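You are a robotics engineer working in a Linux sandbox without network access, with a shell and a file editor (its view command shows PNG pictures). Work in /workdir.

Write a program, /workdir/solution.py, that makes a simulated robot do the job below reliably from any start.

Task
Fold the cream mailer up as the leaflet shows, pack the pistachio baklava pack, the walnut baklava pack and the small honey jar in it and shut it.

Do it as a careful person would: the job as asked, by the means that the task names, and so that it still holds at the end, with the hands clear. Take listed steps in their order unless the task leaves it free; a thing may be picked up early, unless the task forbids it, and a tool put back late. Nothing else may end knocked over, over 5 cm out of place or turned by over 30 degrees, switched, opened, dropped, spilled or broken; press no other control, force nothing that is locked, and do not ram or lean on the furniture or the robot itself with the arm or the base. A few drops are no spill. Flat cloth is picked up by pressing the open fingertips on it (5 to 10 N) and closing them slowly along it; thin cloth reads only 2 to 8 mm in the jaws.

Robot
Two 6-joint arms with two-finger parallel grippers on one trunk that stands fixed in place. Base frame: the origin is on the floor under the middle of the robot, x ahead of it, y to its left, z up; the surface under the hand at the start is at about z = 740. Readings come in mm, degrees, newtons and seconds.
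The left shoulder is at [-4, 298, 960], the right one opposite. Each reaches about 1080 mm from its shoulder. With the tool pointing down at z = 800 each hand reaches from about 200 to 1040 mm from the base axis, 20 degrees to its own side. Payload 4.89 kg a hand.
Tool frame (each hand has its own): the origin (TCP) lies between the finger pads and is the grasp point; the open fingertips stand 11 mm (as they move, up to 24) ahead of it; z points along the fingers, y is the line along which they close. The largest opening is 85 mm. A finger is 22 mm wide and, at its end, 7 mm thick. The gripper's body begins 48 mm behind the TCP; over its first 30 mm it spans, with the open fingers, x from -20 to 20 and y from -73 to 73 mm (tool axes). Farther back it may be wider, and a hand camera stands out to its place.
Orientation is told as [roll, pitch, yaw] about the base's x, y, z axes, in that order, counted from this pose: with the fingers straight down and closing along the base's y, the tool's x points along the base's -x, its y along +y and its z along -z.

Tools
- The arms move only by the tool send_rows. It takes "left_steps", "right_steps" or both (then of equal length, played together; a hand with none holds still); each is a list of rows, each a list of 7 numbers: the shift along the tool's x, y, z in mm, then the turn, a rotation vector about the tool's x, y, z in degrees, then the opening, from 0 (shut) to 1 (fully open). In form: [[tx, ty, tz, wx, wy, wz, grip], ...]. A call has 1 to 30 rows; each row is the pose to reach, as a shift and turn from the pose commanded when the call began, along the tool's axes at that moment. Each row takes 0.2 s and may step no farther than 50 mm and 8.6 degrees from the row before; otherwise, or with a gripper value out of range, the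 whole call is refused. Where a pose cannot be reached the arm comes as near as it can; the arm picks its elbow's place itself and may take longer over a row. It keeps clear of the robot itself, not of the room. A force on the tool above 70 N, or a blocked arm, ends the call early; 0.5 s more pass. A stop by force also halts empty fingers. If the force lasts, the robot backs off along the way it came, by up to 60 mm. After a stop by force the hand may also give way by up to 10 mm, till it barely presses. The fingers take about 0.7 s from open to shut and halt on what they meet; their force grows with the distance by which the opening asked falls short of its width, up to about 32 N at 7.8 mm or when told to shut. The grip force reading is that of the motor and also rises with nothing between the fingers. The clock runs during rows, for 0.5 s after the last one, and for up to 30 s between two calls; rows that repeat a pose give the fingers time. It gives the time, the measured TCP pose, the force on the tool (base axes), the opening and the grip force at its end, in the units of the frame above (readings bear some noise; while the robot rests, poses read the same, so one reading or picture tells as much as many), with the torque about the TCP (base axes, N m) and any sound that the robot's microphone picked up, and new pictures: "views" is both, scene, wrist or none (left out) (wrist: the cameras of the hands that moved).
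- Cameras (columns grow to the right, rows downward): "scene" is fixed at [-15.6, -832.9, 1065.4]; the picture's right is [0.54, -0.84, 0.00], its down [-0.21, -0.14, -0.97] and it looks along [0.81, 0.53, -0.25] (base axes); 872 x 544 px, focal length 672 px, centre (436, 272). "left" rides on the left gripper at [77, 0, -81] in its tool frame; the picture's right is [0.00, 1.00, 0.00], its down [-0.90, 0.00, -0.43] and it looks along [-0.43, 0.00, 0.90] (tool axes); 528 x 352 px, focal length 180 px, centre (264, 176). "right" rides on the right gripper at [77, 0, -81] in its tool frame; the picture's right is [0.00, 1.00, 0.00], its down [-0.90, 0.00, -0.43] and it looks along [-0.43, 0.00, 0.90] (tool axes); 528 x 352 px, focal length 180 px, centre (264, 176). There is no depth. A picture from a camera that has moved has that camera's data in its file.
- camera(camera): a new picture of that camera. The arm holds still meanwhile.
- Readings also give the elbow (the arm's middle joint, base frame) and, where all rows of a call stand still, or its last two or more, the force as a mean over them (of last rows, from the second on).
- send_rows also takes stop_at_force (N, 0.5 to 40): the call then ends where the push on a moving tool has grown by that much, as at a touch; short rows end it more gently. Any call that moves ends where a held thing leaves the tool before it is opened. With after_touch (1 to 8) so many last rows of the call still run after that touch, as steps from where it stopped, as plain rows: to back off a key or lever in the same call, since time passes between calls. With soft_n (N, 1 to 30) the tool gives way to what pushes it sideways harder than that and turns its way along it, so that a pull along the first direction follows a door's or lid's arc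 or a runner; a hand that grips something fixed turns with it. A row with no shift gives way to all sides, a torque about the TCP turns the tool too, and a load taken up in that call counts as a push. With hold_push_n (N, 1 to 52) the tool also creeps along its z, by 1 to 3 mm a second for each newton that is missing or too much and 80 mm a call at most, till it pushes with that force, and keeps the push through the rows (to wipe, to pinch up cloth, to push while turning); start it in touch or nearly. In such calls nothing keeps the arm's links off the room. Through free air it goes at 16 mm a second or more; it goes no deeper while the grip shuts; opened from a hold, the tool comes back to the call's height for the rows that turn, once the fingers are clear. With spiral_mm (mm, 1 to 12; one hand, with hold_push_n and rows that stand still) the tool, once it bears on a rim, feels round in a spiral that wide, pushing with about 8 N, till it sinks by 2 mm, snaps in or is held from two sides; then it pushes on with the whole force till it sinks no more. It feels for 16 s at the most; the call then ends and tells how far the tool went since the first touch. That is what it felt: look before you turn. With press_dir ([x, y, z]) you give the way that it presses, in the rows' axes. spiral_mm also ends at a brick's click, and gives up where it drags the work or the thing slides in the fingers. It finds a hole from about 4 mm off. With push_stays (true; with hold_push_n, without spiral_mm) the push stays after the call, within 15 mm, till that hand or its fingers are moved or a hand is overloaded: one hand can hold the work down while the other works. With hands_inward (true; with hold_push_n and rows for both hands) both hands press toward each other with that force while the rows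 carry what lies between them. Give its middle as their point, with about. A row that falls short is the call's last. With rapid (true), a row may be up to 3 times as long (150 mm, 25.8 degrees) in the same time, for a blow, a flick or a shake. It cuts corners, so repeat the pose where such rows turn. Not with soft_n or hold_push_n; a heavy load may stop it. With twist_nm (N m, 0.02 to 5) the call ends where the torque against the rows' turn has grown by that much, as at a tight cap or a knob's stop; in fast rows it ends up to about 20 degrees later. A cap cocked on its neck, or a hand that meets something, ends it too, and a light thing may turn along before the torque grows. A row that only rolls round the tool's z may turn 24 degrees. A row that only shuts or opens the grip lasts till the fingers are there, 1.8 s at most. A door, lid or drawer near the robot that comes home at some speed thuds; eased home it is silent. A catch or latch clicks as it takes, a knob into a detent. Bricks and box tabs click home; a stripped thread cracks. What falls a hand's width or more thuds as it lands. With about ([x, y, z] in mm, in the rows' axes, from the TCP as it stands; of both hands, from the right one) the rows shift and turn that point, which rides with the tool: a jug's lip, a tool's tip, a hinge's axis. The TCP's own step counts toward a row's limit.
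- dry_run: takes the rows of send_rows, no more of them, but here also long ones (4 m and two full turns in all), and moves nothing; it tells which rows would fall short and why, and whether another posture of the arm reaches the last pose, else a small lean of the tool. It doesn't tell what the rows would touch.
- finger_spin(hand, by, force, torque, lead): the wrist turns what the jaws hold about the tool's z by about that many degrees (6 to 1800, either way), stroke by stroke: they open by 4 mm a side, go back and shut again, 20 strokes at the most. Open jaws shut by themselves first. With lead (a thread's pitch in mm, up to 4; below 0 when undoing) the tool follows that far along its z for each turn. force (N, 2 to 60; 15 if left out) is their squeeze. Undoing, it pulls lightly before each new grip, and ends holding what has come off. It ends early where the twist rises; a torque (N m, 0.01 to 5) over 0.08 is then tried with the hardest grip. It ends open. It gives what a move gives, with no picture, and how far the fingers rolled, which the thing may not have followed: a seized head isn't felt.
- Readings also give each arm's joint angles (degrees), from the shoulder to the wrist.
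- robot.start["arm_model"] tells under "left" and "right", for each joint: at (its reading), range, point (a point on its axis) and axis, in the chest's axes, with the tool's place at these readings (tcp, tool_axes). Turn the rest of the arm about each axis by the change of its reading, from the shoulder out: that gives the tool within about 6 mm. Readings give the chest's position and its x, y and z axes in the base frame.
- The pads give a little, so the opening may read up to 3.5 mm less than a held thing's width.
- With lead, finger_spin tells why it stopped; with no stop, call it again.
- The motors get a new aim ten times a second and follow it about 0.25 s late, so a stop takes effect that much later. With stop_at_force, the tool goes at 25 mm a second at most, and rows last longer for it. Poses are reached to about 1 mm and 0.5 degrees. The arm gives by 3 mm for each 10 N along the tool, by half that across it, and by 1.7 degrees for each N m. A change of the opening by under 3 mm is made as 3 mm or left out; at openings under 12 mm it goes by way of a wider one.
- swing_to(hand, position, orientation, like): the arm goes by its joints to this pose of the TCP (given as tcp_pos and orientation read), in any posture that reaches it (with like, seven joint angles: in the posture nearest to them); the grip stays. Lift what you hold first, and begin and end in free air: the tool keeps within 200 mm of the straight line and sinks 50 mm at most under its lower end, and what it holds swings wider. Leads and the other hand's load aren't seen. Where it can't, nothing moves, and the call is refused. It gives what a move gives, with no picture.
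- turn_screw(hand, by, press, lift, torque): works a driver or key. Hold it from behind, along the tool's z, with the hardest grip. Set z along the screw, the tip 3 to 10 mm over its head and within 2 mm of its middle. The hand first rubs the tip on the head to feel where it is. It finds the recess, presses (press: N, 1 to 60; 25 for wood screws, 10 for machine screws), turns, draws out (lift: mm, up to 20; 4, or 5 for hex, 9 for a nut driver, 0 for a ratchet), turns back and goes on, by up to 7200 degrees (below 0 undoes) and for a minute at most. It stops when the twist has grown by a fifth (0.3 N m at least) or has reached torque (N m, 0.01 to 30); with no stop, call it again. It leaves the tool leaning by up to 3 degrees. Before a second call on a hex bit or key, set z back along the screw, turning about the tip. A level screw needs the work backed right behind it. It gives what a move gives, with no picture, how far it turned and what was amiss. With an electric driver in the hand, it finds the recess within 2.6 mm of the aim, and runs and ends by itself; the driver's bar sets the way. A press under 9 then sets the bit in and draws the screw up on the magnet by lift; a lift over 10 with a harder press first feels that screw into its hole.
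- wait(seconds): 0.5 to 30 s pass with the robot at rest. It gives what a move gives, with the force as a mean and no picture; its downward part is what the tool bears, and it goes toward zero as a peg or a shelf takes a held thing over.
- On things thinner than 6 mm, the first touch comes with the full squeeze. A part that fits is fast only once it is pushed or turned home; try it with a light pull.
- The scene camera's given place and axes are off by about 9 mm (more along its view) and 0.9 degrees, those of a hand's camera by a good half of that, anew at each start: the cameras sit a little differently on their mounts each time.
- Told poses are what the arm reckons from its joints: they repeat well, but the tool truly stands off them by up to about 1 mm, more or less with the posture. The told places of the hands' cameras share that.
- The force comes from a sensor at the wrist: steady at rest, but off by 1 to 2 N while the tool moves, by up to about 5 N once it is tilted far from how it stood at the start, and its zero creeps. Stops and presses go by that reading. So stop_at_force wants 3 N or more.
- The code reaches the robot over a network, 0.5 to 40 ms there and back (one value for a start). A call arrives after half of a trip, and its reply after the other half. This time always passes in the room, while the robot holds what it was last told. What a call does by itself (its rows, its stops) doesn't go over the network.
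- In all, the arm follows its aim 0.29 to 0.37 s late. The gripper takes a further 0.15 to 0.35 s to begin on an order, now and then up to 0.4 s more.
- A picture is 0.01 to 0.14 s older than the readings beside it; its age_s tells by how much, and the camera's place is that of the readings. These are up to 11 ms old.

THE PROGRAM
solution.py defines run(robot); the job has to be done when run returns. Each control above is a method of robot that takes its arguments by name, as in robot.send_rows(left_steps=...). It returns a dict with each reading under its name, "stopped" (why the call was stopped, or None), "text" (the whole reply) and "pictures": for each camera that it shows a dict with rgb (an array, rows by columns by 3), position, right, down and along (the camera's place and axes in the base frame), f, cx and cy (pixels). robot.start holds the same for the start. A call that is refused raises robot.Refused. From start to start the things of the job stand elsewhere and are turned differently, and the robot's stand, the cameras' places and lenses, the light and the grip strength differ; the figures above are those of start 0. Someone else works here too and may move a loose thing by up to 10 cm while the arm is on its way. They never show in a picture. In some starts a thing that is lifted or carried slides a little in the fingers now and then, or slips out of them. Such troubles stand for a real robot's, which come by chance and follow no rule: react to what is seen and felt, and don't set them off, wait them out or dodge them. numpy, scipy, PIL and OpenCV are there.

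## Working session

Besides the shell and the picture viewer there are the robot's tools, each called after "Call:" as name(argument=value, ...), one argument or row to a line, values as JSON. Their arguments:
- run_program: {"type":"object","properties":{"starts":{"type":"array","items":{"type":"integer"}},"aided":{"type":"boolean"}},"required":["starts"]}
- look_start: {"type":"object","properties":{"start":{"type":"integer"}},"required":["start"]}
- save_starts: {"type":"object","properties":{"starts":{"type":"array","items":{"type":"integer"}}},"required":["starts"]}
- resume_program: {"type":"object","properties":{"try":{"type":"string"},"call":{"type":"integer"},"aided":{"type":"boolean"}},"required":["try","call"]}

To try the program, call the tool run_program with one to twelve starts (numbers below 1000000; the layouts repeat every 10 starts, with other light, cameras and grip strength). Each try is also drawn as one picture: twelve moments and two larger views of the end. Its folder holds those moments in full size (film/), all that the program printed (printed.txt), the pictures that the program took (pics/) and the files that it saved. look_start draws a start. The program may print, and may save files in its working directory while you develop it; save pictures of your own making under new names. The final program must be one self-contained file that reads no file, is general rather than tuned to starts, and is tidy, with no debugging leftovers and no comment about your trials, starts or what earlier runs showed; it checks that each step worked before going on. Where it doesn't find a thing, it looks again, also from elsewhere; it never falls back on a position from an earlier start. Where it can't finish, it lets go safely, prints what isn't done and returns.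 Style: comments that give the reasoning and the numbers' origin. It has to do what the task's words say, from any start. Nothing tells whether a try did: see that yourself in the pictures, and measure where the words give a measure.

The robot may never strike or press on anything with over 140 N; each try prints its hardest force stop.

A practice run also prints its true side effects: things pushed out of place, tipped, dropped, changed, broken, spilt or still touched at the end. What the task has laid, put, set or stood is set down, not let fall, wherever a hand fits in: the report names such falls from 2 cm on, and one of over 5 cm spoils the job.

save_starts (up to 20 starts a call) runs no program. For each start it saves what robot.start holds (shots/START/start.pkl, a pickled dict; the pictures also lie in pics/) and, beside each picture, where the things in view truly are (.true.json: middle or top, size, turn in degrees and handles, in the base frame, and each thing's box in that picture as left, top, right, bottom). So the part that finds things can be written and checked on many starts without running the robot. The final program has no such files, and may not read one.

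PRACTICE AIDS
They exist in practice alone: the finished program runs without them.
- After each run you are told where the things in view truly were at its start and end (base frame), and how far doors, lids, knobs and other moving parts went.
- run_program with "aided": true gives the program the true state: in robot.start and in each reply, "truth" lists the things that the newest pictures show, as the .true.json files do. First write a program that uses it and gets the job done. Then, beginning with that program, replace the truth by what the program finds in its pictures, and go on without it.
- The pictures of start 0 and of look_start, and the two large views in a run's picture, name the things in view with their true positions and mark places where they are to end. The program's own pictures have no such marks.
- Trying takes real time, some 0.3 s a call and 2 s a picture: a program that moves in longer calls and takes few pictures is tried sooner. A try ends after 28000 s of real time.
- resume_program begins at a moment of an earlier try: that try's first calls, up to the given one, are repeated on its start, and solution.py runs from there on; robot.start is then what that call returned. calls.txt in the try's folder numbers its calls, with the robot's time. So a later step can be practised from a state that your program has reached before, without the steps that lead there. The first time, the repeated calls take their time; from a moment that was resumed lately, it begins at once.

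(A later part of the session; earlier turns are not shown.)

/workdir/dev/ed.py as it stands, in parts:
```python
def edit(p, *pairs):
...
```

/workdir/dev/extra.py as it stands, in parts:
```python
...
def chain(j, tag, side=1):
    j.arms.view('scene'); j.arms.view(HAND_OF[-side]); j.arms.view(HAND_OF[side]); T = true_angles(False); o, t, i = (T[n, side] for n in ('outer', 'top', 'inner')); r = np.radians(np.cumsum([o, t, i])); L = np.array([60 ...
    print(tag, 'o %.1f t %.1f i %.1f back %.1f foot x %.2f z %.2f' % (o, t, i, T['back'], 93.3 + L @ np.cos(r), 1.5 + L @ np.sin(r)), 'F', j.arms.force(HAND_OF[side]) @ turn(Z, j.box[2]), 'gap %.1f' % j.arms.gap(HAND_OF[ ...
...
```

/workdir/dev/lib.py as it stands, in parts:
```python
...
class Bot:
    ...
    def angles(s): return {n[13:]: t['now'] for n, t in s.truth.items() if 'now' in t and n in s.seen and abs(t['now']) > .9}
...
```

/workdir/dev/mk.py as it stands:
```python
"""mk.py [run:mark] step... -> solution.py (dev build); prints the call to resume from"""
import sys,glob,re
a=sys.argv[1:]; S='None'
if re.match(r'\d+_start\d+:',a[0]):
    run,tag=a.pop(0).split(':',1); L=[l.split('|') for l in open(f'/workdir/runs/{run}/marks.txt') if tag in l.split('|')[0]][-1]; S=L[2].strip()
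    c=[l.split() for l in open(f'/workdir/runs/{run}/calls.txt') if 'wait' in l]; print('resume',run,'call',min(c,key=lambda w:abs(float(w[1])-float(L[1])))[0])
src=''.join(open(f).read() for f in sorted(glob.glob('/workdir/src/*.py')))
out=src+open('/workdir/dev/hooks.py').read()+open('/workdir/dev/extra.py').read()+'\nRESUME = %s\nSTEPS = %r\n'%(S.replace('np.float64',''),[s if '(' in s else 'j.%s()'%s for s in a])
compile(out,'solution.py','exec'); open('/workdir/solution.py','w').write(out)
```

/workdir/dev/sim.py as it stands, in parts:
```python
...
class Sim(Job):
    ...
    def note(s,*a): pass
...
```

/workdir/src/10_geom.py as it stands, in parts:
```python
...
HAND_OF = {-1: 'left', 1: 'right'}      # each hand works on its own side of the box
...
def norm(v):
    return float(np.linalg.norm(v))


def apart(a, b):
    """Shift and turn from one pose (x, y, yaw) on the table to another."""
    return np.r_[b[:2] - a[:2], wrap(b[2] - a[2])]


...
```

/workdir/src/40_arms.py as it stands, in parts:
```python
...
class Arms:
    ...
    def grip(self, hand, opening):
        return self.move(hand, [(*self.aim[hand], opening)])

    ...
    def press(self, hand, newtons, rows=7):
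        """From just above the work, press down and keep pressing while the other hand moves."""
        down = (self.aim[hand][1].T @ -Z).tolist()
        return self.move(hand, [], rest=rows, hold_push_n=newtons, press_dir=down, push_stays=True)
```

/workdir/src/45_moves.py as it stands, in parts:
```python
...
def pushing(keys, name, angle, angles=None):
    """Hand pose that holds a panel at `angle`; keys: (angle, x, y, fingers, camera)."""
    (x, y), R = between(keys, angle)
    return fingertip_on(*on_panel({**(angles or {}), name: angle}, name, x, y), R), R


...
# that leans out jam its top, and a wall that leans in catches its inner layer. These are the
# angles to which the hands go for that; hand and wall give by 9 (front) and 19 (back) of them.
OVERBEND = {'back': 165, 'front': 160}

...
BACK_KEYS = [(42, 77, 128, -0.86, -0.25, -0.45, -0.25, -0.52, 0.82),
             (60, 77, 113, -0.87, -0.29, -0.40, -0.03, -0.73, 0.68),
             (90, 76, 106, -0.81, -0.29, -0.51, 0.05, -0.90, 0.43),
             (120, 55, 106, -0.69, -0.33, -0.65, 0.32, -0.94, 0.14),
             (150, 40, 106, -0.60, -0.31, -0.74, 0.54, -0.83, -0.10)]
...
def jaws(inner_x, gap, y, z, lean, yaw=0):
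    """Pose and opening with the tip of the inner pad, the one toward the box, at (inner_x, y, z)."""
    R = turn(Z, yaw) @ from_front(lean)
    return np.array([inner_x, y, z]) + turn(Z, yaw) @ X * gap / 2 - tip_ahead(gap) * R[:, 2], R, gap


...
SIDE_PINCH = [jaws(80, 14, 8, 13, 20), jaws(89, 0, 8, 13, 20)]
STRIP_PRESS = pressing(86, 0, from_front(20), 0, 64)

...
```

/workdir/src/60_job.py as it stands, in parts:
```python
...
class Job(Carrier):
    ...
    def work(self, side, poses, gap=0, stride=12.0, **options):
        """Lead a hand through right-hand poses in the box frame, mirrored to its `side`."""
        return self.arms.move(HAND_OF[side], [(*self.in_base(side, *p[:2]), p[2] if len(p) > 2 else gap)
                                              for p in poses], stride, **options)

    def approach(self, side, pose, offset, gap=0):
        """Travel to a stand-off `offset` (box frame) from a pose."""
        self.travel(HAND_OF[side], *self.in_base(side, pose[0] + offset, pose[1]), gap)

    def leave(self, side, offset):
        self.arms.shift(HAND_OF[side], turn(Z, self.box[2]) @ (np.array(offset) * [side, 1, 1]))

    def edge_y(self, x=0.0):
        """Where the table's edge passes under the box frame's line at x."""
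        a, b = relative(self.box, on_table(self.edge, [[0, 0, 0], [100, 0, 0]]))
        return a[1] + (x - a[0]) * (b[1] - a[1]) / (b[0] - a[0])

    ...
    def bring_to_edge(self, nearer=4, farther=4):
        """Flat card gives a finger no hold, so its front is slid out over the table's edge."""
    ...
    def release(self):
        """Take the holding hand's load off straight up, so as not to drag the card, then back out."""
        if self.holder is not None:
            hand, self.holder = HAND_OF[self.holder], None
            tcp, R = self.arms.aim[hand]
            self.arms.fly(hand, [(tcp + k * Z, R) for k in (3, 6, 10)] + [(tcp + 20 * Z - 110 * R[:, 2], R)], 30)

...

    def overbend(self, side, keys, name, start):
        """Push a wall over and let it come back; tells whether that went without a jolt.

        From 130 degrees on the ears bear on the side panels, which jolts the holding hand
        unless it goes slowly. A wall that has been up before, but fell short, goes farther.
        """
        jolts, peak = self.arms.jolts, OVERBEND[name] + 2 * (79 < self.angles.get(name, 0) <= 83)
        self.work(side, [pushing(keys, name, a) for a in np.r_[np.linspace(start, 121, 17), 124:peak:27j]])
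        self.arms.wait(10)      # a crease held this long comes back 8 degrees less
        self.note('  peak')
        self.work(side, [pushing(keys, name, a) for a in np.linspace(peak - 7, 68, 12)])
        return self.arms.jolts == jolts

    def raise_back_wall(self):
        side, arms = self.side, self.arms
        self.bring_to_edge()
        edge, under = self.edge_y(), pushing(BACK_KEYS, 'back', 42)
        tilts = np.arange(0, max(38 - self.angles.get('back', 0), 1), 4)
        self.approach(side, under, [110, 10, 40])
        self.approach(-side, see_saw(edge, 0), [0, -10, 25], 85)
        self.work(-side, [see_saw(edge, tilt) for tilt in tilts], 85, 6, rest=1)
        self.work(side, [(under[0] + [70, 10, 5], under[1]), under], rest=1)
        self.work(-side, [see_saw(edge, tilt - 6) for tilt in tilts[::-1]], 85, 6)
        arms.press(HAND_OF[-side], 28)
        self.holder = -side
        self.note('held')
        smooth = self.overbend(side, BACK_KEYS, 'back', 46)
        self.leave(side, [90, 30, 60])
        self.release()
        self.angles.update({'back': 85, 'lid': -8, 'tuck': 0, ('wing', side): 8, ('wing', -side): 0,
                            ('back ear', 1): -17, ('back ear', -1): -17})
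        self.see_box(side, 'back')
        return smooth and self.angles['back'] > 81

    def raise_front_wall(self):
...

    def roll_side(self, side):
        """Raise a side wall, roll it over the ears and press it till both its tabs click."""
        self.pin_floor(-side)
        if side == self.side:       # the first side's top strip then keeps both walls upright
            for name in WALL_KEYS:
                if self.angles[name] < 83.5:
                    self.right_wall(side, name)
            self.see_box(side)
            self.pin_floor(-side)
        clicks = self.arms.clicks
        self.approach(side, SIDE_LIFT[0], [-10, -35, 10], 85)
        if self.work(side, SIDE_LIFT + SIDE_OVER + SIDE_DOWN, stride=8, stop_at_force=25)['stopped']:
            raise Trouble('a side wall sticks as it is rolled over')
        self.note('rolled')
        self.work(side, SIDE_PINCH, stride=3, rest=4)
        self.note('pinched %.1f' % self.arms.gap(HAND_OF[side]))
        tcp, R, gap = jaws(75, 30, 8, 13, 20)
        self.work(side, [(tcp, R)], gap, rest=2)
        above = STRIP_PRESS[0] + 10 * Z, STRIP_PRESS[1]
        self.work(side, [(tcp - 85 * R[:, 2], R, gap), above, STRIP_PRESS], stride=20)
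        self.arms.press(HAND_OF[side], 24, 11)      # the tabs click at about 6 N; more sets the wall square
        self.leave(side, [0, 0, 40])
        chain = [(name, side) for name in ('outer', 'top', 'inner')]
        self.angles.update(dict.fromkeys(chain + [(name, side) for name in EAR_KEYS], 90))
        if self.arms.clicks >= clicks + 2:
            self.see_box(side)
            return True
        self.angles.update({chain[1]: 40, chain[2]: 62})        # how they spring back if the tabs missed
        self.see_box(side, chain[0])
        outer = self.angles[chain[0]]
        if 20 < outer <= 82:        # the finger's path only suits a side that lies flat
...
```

```bash
cd /workdir && cat runs/072_start42/log.txt | cut -c1-170
```

```text
left o 89.9 t 69.4 i 109.2 back 83.1 foot x 85.41 z 5.86 F [2.  0.5 0. ] gap 0.0 [86.4  2.5 98.1]
astride o 89.9 t 69.4 i 109.2 back 83.1 foot x 85.41 z 5.86 F [2.2 0.3 0.5] gap 30.0 [90.1 -0.  35.7]
pinched o 90.1 t 69.3 i 110.8 back 83.0 foot x 86.94 z 5.83 F [6.6 0.3 2.9] gap 9.1 [90.3  0.2 36.2]
drag 2 o 90.1 t 69.3 i 110.7 back 83.0 foot x 86.84 z 5.83 F [6.2 0.5 5.3] gap 9.1 [90.3  0.2 36.2]
drag 4 o 90.2 t 69.4 i 110.6 back 83.0 foot x 86.83 z 5.81 F [6.9 0.2 9.1] gap 9.1 [90.2  0.2 36.1]
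drag 6 o 90.3 t 69.4 i 110.6 back 83.0 foot x 86.82 z 5.79 F [ 7.4 -0.7 12.8] gap 9.1 [90.1  0.2 36.1]
opened o 89.9 t 69.3 i 109.6 back 83.0 foot x 85.72 z 5.86 F [1.7 0.6 0.3] gap 30.4 [90.1  0.5 29.5]
over o 89.9 t 69.3 i 109.6 back 83.0 foot x 85.72 z 5.86 F [2.  0.3 1. ] gap 0.0 [86.4  2.7 93.8]
pressed o 90.3 t 68.8 i 110.1 back 83.0 foot x 85.71 z 5.87 F [ 4.  -3.9 24. ] gap 0.0 [85.8  2.  91.2]
end o 89.9 t 69.3 i 109.5 back 82.9 foot x 85.62 z 5.87 F [1.9 0.5 0.2] gap 0.0 [ 85.8   2.6 119. ]
== repinch(j) 422.0
```

```bash
cd /workdir && cat >> dev/extra.py <<'EOF'
def wall_help(j, side=1):
    chain(j, 'start'); j.release(); chain(j, 'released')
    way = [pushing(BACK_KEYS, 'back', a) for a in (58, 70, 80, 84, 88, 92, 96)]
    j.approach(-side, way[0], [90, 30, 60])
    j.work(-side, way[:2])
    for p in way[2:]:
        j.work(-side, [p], rest=2); chain(j, 'wall')
EOF
python3 dev/mk.py 066_start42:c152 "wall_help(j)"
```

```text
resume 066_start42 call 132
```

Call:
resume_program(
  try="066_start42",
  call=152,
  aided=true,
)

```text
start 42: the program ran to its end; ended at 422 s after 30 calls; force stops 0; side effects: gift box back is still touched; gift box right roll is still touched; picture: runs/073_start42/film.png
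truly, at the start (base frame, mm): cream mailer middle [796.0, 337.0, 741.0], turned -107.0 degrees; pistachio baklava pack middle [742.0, 548.0, 754.0], turned -100.0 degrees; cream mailer inside top [799.0, 336.0, 743.0], turned -107.0 degrees; walnut baklava pack middle [858.0, 596.0, 754.0], turned 177.0 degrees; small honey jar middle [963.0, -67.0, 756.0], turned 180.0 degrees; cream mailer front wall middle [713.0, 363.0, 741.0], turned to 0.0 degrees (shut 90.0, open 0.0); cream mailer right inner wall middle [738.0, 155.0, 741.0], turned to 0.0 degrees (shut 90.0, open 0.0); cream mailer left front ear middle [748.0, 472.0, 741.0], turned to -0.0 degrees (shut 90.0, open 0.0); cream mailer right front ear middle [680.0, 253.0, 741.0], turned to -0.0 degrees (shut 90.0, open 0.0); cream mailer right wall top middle [748.0, 186.0, 741.0], turned to 0.0 degrees (shut 90.0, open 0.0); cream mailer right outer wall middle [759.0, 219.0, 741.0], turned to -0.0 degrees (shut 90.0, open 0.0)
truly, at the end (base frame, mm): cream mailer middle [690.0, 133.0, 741.0], turned -89.0 degrees; pistachio baklava pack middle [750.0, 695.0, 754.0], turned -158.0 degrees; cream mailer inside top [694.0, 133.0, 743.0], turned -89.0 degrees; walnut baklava pack middle [858.0, 596.0, 754.0], turned 177.0 degrees; small honey jar middle [838.0, -167.0, 756.0], turned 172.0 degrees; cream mailer right wall top middle [691.0, 44.0, 804.0], turned to 69.6 degrees (shut 90.0, open 0.0); cream mailer right inner wall middle [691.0, 47.0, 775.0], turned to 108.4 degrees (shut 90.0, open 0.0); cream mailer right lid wing middle [742.0, 30.0, 858.0], turned to 9.2 degrees (shut 90.0, open 0.0); cream mailer left back ear middle [719.0, 225.0, 770.0], turned to 87.6 degrees (shut 90.0,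 open 0.0); cream mailer left lid wing middle [743.0, 238.0, 858.0], turned to 0.0 degrees (shut 90.0, open 0.0); cream mailer right outer wall middle [691.0, 40.0, 772.0], turned to 90.2 degrees (shut 90.0, open 0.0); cream mailer right back ear middle [722.0, 44.0, 770.0], turned to 89.7 degrees (shut 90.0, open 0.0); cream mailer right front ear middle [659.0, 43.0, 771.0], turned to 90.0 degrees (shut 90.0, open 0.0); cream mailer back wall middle [746.0, 134.0, 772.0], turned to 91.3 degrees (shut 90.0, open 0.0); cream mailer lid middle [744.0, 134.0, 857.0], turned to -0.4 degrees (shut 90.0, open 0.0); cream mailer left outer wall middle [688.0, 257.0, 742.0], turned to 0.0 degrees (shut 90.0, open 0.0)
truly, parts that move: cream mailer front wall turns from 90 (shut) to 0 (open) degrees: 0 at the start, 0 to 89.7 on the way, 89.7 at the end; cream mailer right inner wall turns from 90 (shut) to 0 (open) degrees: 0 at the start, 0 to 109.6 on the way, 108.4 at the end; cream mailer left front ear turns from 90 (shut) to 0 (open) degrees: -0 at the start, -0 to 92.4 on the way, 92.4 at the end; cream mailer right front ear turns from 90 (shut) to 0 (open) degrees: -0 at the start, -0 to 90 on the way, 90 at the end; cream mailer right wall top turns from 90 (shut) to 0 (open) degrees: 0 at the start, 0 to 69.6 on the way, 69.6 at the end; cream mailer right outer wall turns from 90 (shut) to 0 (open) degrees: -0 at the start, -0 to 90.4 on the way, 90.2 at the end; cream mailer back wall turns from 90 (shut) to 0 (open) degrees: 83.3 at the start, 82.9 to 91.3 on the way, 91.3 at the end; cream mailer right lid wing turns from 90 (shut) to 0 (open) degrees: 9.3 at the start, 9.2 to 9.3 on the way, 9.2 at the end
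```

```bash
cd /workdir && cat runs/073_start42/log.txt | cut -c1-170
```

```text
start o 90.3 t 68.9 i 109.6 back 83.3 foot x 85.30 z 5.86 F [ 4.4 -2.4 23.6] gap 0.0 [86.   2.8 91.2]
released o 90.4 t 69.2 i 109.3 back 83.3 foot x 85.27 z 5.81 F [ 4.4 -3.  24.4] gap 0.0 [85.8  2.9 91.1]
wall o 90.3 t 69.4 i 108.8 back 82.9 foot x 84.97 z 5.81 F [ 4.3 -2.3 24.1] gap 0.0 [85.7  3.2 91.1]
wall o 90.3 t 69.4 i 108.7 back 83.5 foot x 84.86 z 5.82 F [ 4.  -2.2 24.4] gap 0.0 [85.8  3.3 91.3]
wall o 90.3 t 69.4 i 108.7 back 87.7 foot x 84.86 z 5.82 F [ 3.9 -2.1 24.2] gap 0.0 [85.8  3.3 91.3]
wall o 90.3 t 69.5 i 108.6 back 91.2 foot x 84.86 z 5.80 F [ 4.  -1.7 24.3] gap 0.0 [85.8  3.3 91.3]
wall o 90.2 t 69.6 i 108.4 back 91.3 foot x 84.76 z 5.81 F [ 3.9 -2.5 24.5] gap 0.0 [85.6  3.3 91.3]
== wall_help(j) 421.1
```

```bash
cd /workdir && cat >> dev/extra.py <<'EOF'
def repinch2(j, side=1, z=20, drags=(6, 10, 14, 18, 22), dx=0):
    h = HAND_OF[side]; j.leave(side, [0, 0, 20])
    tcp, R, gap = jaws(75, 30, 8, z, 20)
    j.work(side, [(tcp - 85 * R[:, 2], R, gap)], stride=20, rest=2); j.work(side, [(tcp, R, gap)], stride=10); chain(j, 'astride')
    j.work(side, [jaws(80 + dx, 14, 8, z, 20), jaws(90 + dx, 0, 8, z, 20)], stride=3, rest=4); chain(j, 'pinched')
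    for d in drags:
        j.work(side, [jaws(90 + dx, 0, 8, z - d, 20)], stride=2, rest=2); chain(j, 'drag %d' % d)
EOF
python3 dev/mk.py 066_start42:c152 "repinch2(j)"
```

```text
resume 066_start42 call 132
```

Call:
resume_program(
  try="066_start42",
  call=152,
  aided=true,
)

```text
start 42: the program ran to its end; ended at 419 s after 31 calls; force stops 0; side effects: gift box is still touched; gift box right side is still touched; gift box right inner is still touched; picture: runs/074_start42/film.png
truly, at the start (base frame, mm): cream mailer middle [796.0, 337.0, 741.0], turned -107.0 degrees; pistachio baklava pack middle [742.0, 548.0, 754.0], turned -100.0 degrees; cream mailer inside top [799.0, 336.0, 743.0], turned -107.0 degrees; walnut baklava pack middle [858.0, 596.0, 754.0], turned 177.0 degrees; small honey jar middle [963.0, -67.0, 756.0], turned 180.0 degrees; cream mailer front wall middle [713.0, 363.0, 741.0], turned to 0.0 degrees (shut 90.0, open 0.0); cream mailer right inner wall middle [738.0, 155.0, 741.0], turned to 0.0 degrees (shut 90.0, open 0.0); cream mailer left front ear middle [748.0, 472.0, 741.0], turned to -0.0 degrees (shut 90.0, open 0.0); cream mailer right front ear middle [680.0, 253.0, 741.0], turned to -0.0 degrees (shut 90.0, open 0.0); cream mailer right wall top middle [748.0, 186.0, 741.0], turned to 0.0 degrees (shut 90.0, open 0.0); cream mailer right outer wall middle [759.0, 219.0, 741.0], turned to -0.0 degrees (shut 90.0, open 0.0)
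truly, at the end (base frame, mm): cream mailer middle [691.0, 133.0, 741.0], turned -91.0 degrees; pistachio baklava pack middle [750.0, 695.0, 754.0], turned -158.0 degrees; small honey jar middle [838.0, -167.0, 756.0], turned 172.0 degrees; cream mailer right inner wall middle [691.0, 46.0, 774.0], turned to 100.6 degrees (shut 90.0, open 0.0); cream mailer right outer wall middle [691.0, 40.0, 772.0], turned to 90.2 degrees (shut 90.0, open 0.0); cream mailer right wall top middle [691.0, 43.0, 803.0], turned to 79.8 degrees (shut 90.0, open 0.0); cream mailer right front ear middle [659.0, 43.0, 771.0], turned to 89.7 degrees (shut 90.0, open 0.0); cream mailer back wall middle [749.0, 132.0, 772.0], turned to 87.2 degrees (shut 90.0, open 0.0); cream mailer front wall middle [635.0, 133.0, 772.0], turned to 89.7 degrees (shut 90.0, open 0.0); cream mailer left back ear middle [725.0, 224.0, 772.0], turned to 87.6 degrees (shut 90.0, open 0.0); cream mailer left front ear middle [661.0, 222.0, 771.0], turned to 92.4 degrees (shut 90.0, open 0.0); cream mailer right lid wing middle [749.0, 28.0, 858.0], turned to 9.2 degrees (shut 90.0, open 0.0); cream mailer left outer wall middle [693.0, 257.0, 741.0], turned to 0.0 degrees (shut 90.0, open 0.0); cream mailer lid middle [754.0, 132.0, 857.0], turned to -0.5 degrees (shut 90.0, open 0.0); cream mailer left lid wing middle [755.0, 237.0, 858.0], turned to 0.0 degrees (shut 90.0, open 0.0); cream mailer left wall top middle [693.0, 291.0, 742.0], turned to -0.0 degrees (shut 90.0, open 0.0)
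truly, parts that move: cream mailer front wall turns from 90 (shut) to 0 (open) degrees: 0 at the start, 0 to 89.7 on the way, 89.7 at the end; cream mailer right inner wall turns from 90 (shut) to 0 (open) degrees: 0 at the start, 0 to 110.8 on the way, 100.6 at the end; cream mailer left front ear turns from 90 (shut) to 0 (open) degrees: -0 at the start, -0 to 92.4 on the way, 92.4 at the end; cream mailer right front ear turns from 90 (shut) to 0 (open) degrees: -0 at the start, -0 to 89.8 on the way, 89.7 at the end; cream mailer right wall top turns from 90 (shut) to 0 (open) degrees: 0 at the start, 0 to 79.8 on the way, 79.8 at the end; cream mailer right outer wall turns from 90 (shut) to 0 (open) degrees: -0 at the start, -0 to 90.3 on the way, 90.2 at the end; cream mailer back wall turns from 90 (shut) to 0 (open) degrees: 83.3 at the start, 83 to 87.2 on the way, 87.2 at the end; cream mailer right lid wing turns from 90 (shut) to 0 (open) degrees: 9.3 at the start, 9.2 to 9.3 on the way, 9.2 at the end
```

```bash
cd /workdir && cat runs/074_start42/log.txt | cut -c1-170
```

```text
astride o 89.9 t 69.4 i 109.2 back 83.1 foot x 85.41 z 5.86 F [1.8 0.1 0.7] gap 30.0 [90.1  0.3 42.4]
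pinched o 90.2 t 69.2 i 110.8 back 83.0 foot x 86.83 z 5.83 F [3.7 2.6 0.9] gap 9.1 [90.2  0.5 43.2]
drag 6 o 90.1 t 69.3 i 110.7 back 83.0 foot x 86.84 z 5.83 F [ 4.   0.3 13.1] gap 9.1 [90.3  0.4 43.1]
drag 10 o 90.1 t 69.8 i 110.2 back 83.0 foot x 86.82 z 5.77 F [ 5.8 -1.9 19.9] gap 9.1 [90.2  0.3 42.9]
drag 14 o 90.2 t 76.7 i 103.5 back 83.1 foot x 86.78 z 4.96 F [ 6.6 -3.5 25.1] gap 9.1 [90.   0.5 41.9]
   ! heard: click, click
drag 18 o 90.2 t 79.7 i 100.6 back 86.1 foot x 86.81 z 4.61 F [ 7.1 -3.3 27.9] gap 9.5 [90.   0.8 39.5]
drag 22 o 90.2 t 79.8 i 100.6 back 87.1 foot x 86.91 z 4.60 F [ 7.5 -2.6 27.8] gap 9.1 [89.9  1.3 35.6]
== repinch2(j) 417.7
```

```bash
cd /workdir && cat > /tmp/e.py <<'EOF'
exec(open('dev/ed.py').read())
edit('src/45_moves.py',
("OVERBEND = {'back': 165, 'front': 160}","OVERBEND = {'back': 163, 'front': 158}"),
("hand and wall give by 9 (front) and 19 (back) of them.","hand and wall give by 9 (front) and 13 (back) of them."),
("""STRIP_PRESS = pressing""","""ASTRIDE_SIDE = jaws(75, 30, 8, 13, 20)
OVER_SIDE = ASTRIDE_SIDE[0] - 85 * ASTRIDE_SIDE[1][:, 2], *ASTRIDE_SIDE[1:]
STRIP_PRESS = pressing"""))
edit('src/60_job.py',
("def overbend(self, side, keys, name, start):","def overbend(self, side, keys, name, start, farther=0):"),
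("""        unless it goes slowly. A wall that has been up before, but fell short, goes farther.
""","""        unless it goes slowly.
"""),
("OVERBEND[name] + 2 * (79 < self.angles.get(name, 0) <= 83)","OVERBEND[name] + farther"),
("""    def raise_back_wall(self):
        side, arms = self.side, self.arms
        self.bring_to_edge()
        edge, under = self.edge_y(), pushing(BACK_KEYS, 'back', 42)
""","""    def raise_back_wall(self):
        \"\"\"Tip the blank up over the table's edge to get a finger under it, then bend the wall over.

        Tipping lets the blank slide some mm away from that finger, and each costs a degree of bend.
        \"\"\"
        side, arms = self.side, self.arms
        self.bring_to_edge()
        before, edge, under = self.box, self.edge_y(), pushing(BACK_KEYS, 'back', 42)
"""),
("self.overbend(side, BACK_KEYS, 'back', 46)","self.overbend(side, BACK_KEYS, 'back', 46, farther=2 * (len(tilts) > 1))"),
("""        return smooth and self.angles['back'] > 81
""","""        return smooth and self.angles['back'] > 81 and norm(apart(before, self.box)[:2]) < 12
"""),
("""    def roll_side(self, side):
""","""    def seat_tabs(self, side):
        \"\"\"From astride a rolled wall, pinch its layers together and push its tabs into the floor's slots.\"\"\"
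        hand = HAND_OF[side]
        self.work(side, SIDE_PINCH, stride=3, rest=4)
        self.note('pinched %.1f' % self.arms.gap(hand))
        # Let go, the tabs may spring back onto the slots' rims. So the pads drag them in, slipping at 28 N.
        self.arms.press(hand, 30, 11)
        self.note('dragged')
        self.arms.grip(hand, ASTRIDE_SIDE[2])
        self.work(side, [OVER_SIDE, (STRIP_PRESS[0] + 10 * Z, STRIP_PRESS[1]), STRIP_PRESS], stride=20)
        self.arms.press(hand, 24, 11)       # the tabs click at about 6 N; more sets the wall square
        self.leave(side, [0, 0, 40])

    def roll_side(self, side):
"""),
(("""        self.work(side, SIDE_PINCH, stride=3, rest=4)
        self.note('pinched %.1f' % self.arms.gap(HAND_OF[side]))""","""        chain = [(name, side)"""),
"""        self.seat_tabs(side)
        if self.arms.clicks < clicks + 2:
            self.work(side, [OVER_SIDE], rest=3)
            if self.work(side, [ASTRIDE_SIDE], stop_at_force=8)['stopped']:
                self.work(side, [OVER_SIDE])
            else:
                self.seat_tabs(side)
"""))
EOF
cat dev/ed.py; python3 /tmp/e.py; grep -n "def seat_tabs" -A58 src/60_job.py
```

```text
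def edit(p, *pairs):
    s=open(p).read()
    for a,b in pairs:
        if isinstance(a,tuple):
            i=s.index(a[0]); j=s.index(a[1],i) if a[1] else len(s); s=s[:i]+b+s[j:]
        else:
            assert s.count(a)==1,(p,a,s.count(a)); s=s.replace(a,b)
    open(p,'w').write(s)
289:    def seat_tabs(self, side):
290-        """From astride a rolled wall, pinch its layers together and push its tabs into the floor's slots."""
291-        hand = HAND_OF[side]
292-        self.work(side, SIDE_PINCH, stride=3, rest=4)
293-        self.note('pinched %.1f' % self.arms.gap(hand))
294-        # Let go, the tabs may spring back onto the slots' rims. So the pads drag them in, slipping at 28 N.
295-        self.arms.press(hand, 30, 11)
296-        self.note('dragged')
297-        self.arms.grip(hand, ASTRIDE_SIDE[2])
298-        self.work(side, [OVER_SIDE, (STRIP_PRESS[0] + 10 * Z, STRIP_PRESS[1]), STRIP_PRESS], stride=20)
299-        self.arms.press(hand, 24, 11)       # the tabs click at about 6 N; more sets the wall square
300-        self.leave(side, [0, 0, 40])
301-
302-    def roll_side(self, side):
303-        """Raise a side wall, roll it over the ears and press it till both its tabs click."""
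304-        self.pin_floor(-side)
305-        if side == self.side:       # the first side's top strip then keeps both walls upright
306-            for name in WALL_KEYS:
307-                if self.angles[name] < 83.5:
308-                    self.right_wall(side, name)
309-            self.see_box(side)
310-            self.pin_floor(-side)
311-        clicks = self.arms.clicks
312-        self.approach(side, SIDE_LIFT[0], [-10, -35, 10], 85)
313-        if self.work(side, SIDE_LIFT + SIDE_OVER + SIDE_DOWN, stride=8, stop_at_force=25)['stopped']:
314-            raise Trouble('a side wall sticks as it is rolled over')
315-        self.note('rolled')
316-        self.seat_tabs(side)
317-        if self.arms.clicks < clicks + 2:
318-            self.work(side, [OVER_SIDE], rest=3)
319-            if self.work(side, [ASTRIDE_SIDE], stop_at_force=8)['stopped']:
320-                self.work(side, [OVER_SIDE])
321-            else:
322-                self.seat_tabs(side)
323-        chain = [(name, side) for name in ('outer', 'top', 'inner')]
324-        self.angles.update(dict.fromkeys(chain + [(name, side) for name in EAR_KEYS], 90))
325-        if self.arms.clicks >= clicks + 2:
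326-            self.see_box(side)
327-            return True
328-        self.angles.update({chain[1]: 40, chain[2]: 62})        # how they spring back if the tabs missed
329-        self.see_box(side, chain[0])
330-        outer = self.angles[chain[0]]
331-        if 20 < outer <= 82:        # the finger's path only suits a side that lies flat
332-            raise Trouble("a side wall's tabs do not catch")
333-        self.angles.update(dict.fromkeys(chain, 90 if outer > 82 else 0))
334-        return outer > 82
335-
336-    def fold_up(self):
337-        side = self.side
338-        insist('the back wall does not stand', self.raise_back_wall)
339-        self.mark('back')       # dev
340-        insist('the front wall does not stand', self.raise_front_wall)
341-        self.mark('front')      # dev
342-        for s, name in product((-side, side), EAR_KEYS):
343-            insist(f'a {name} is not folded in', self.fold_ear, s, name)
344-        self.mark('ears')       # dev
345-        for s in (side, -side):
346-            insist('a side wall does not lock', self.roll_side, s)
347-        self.release()
```

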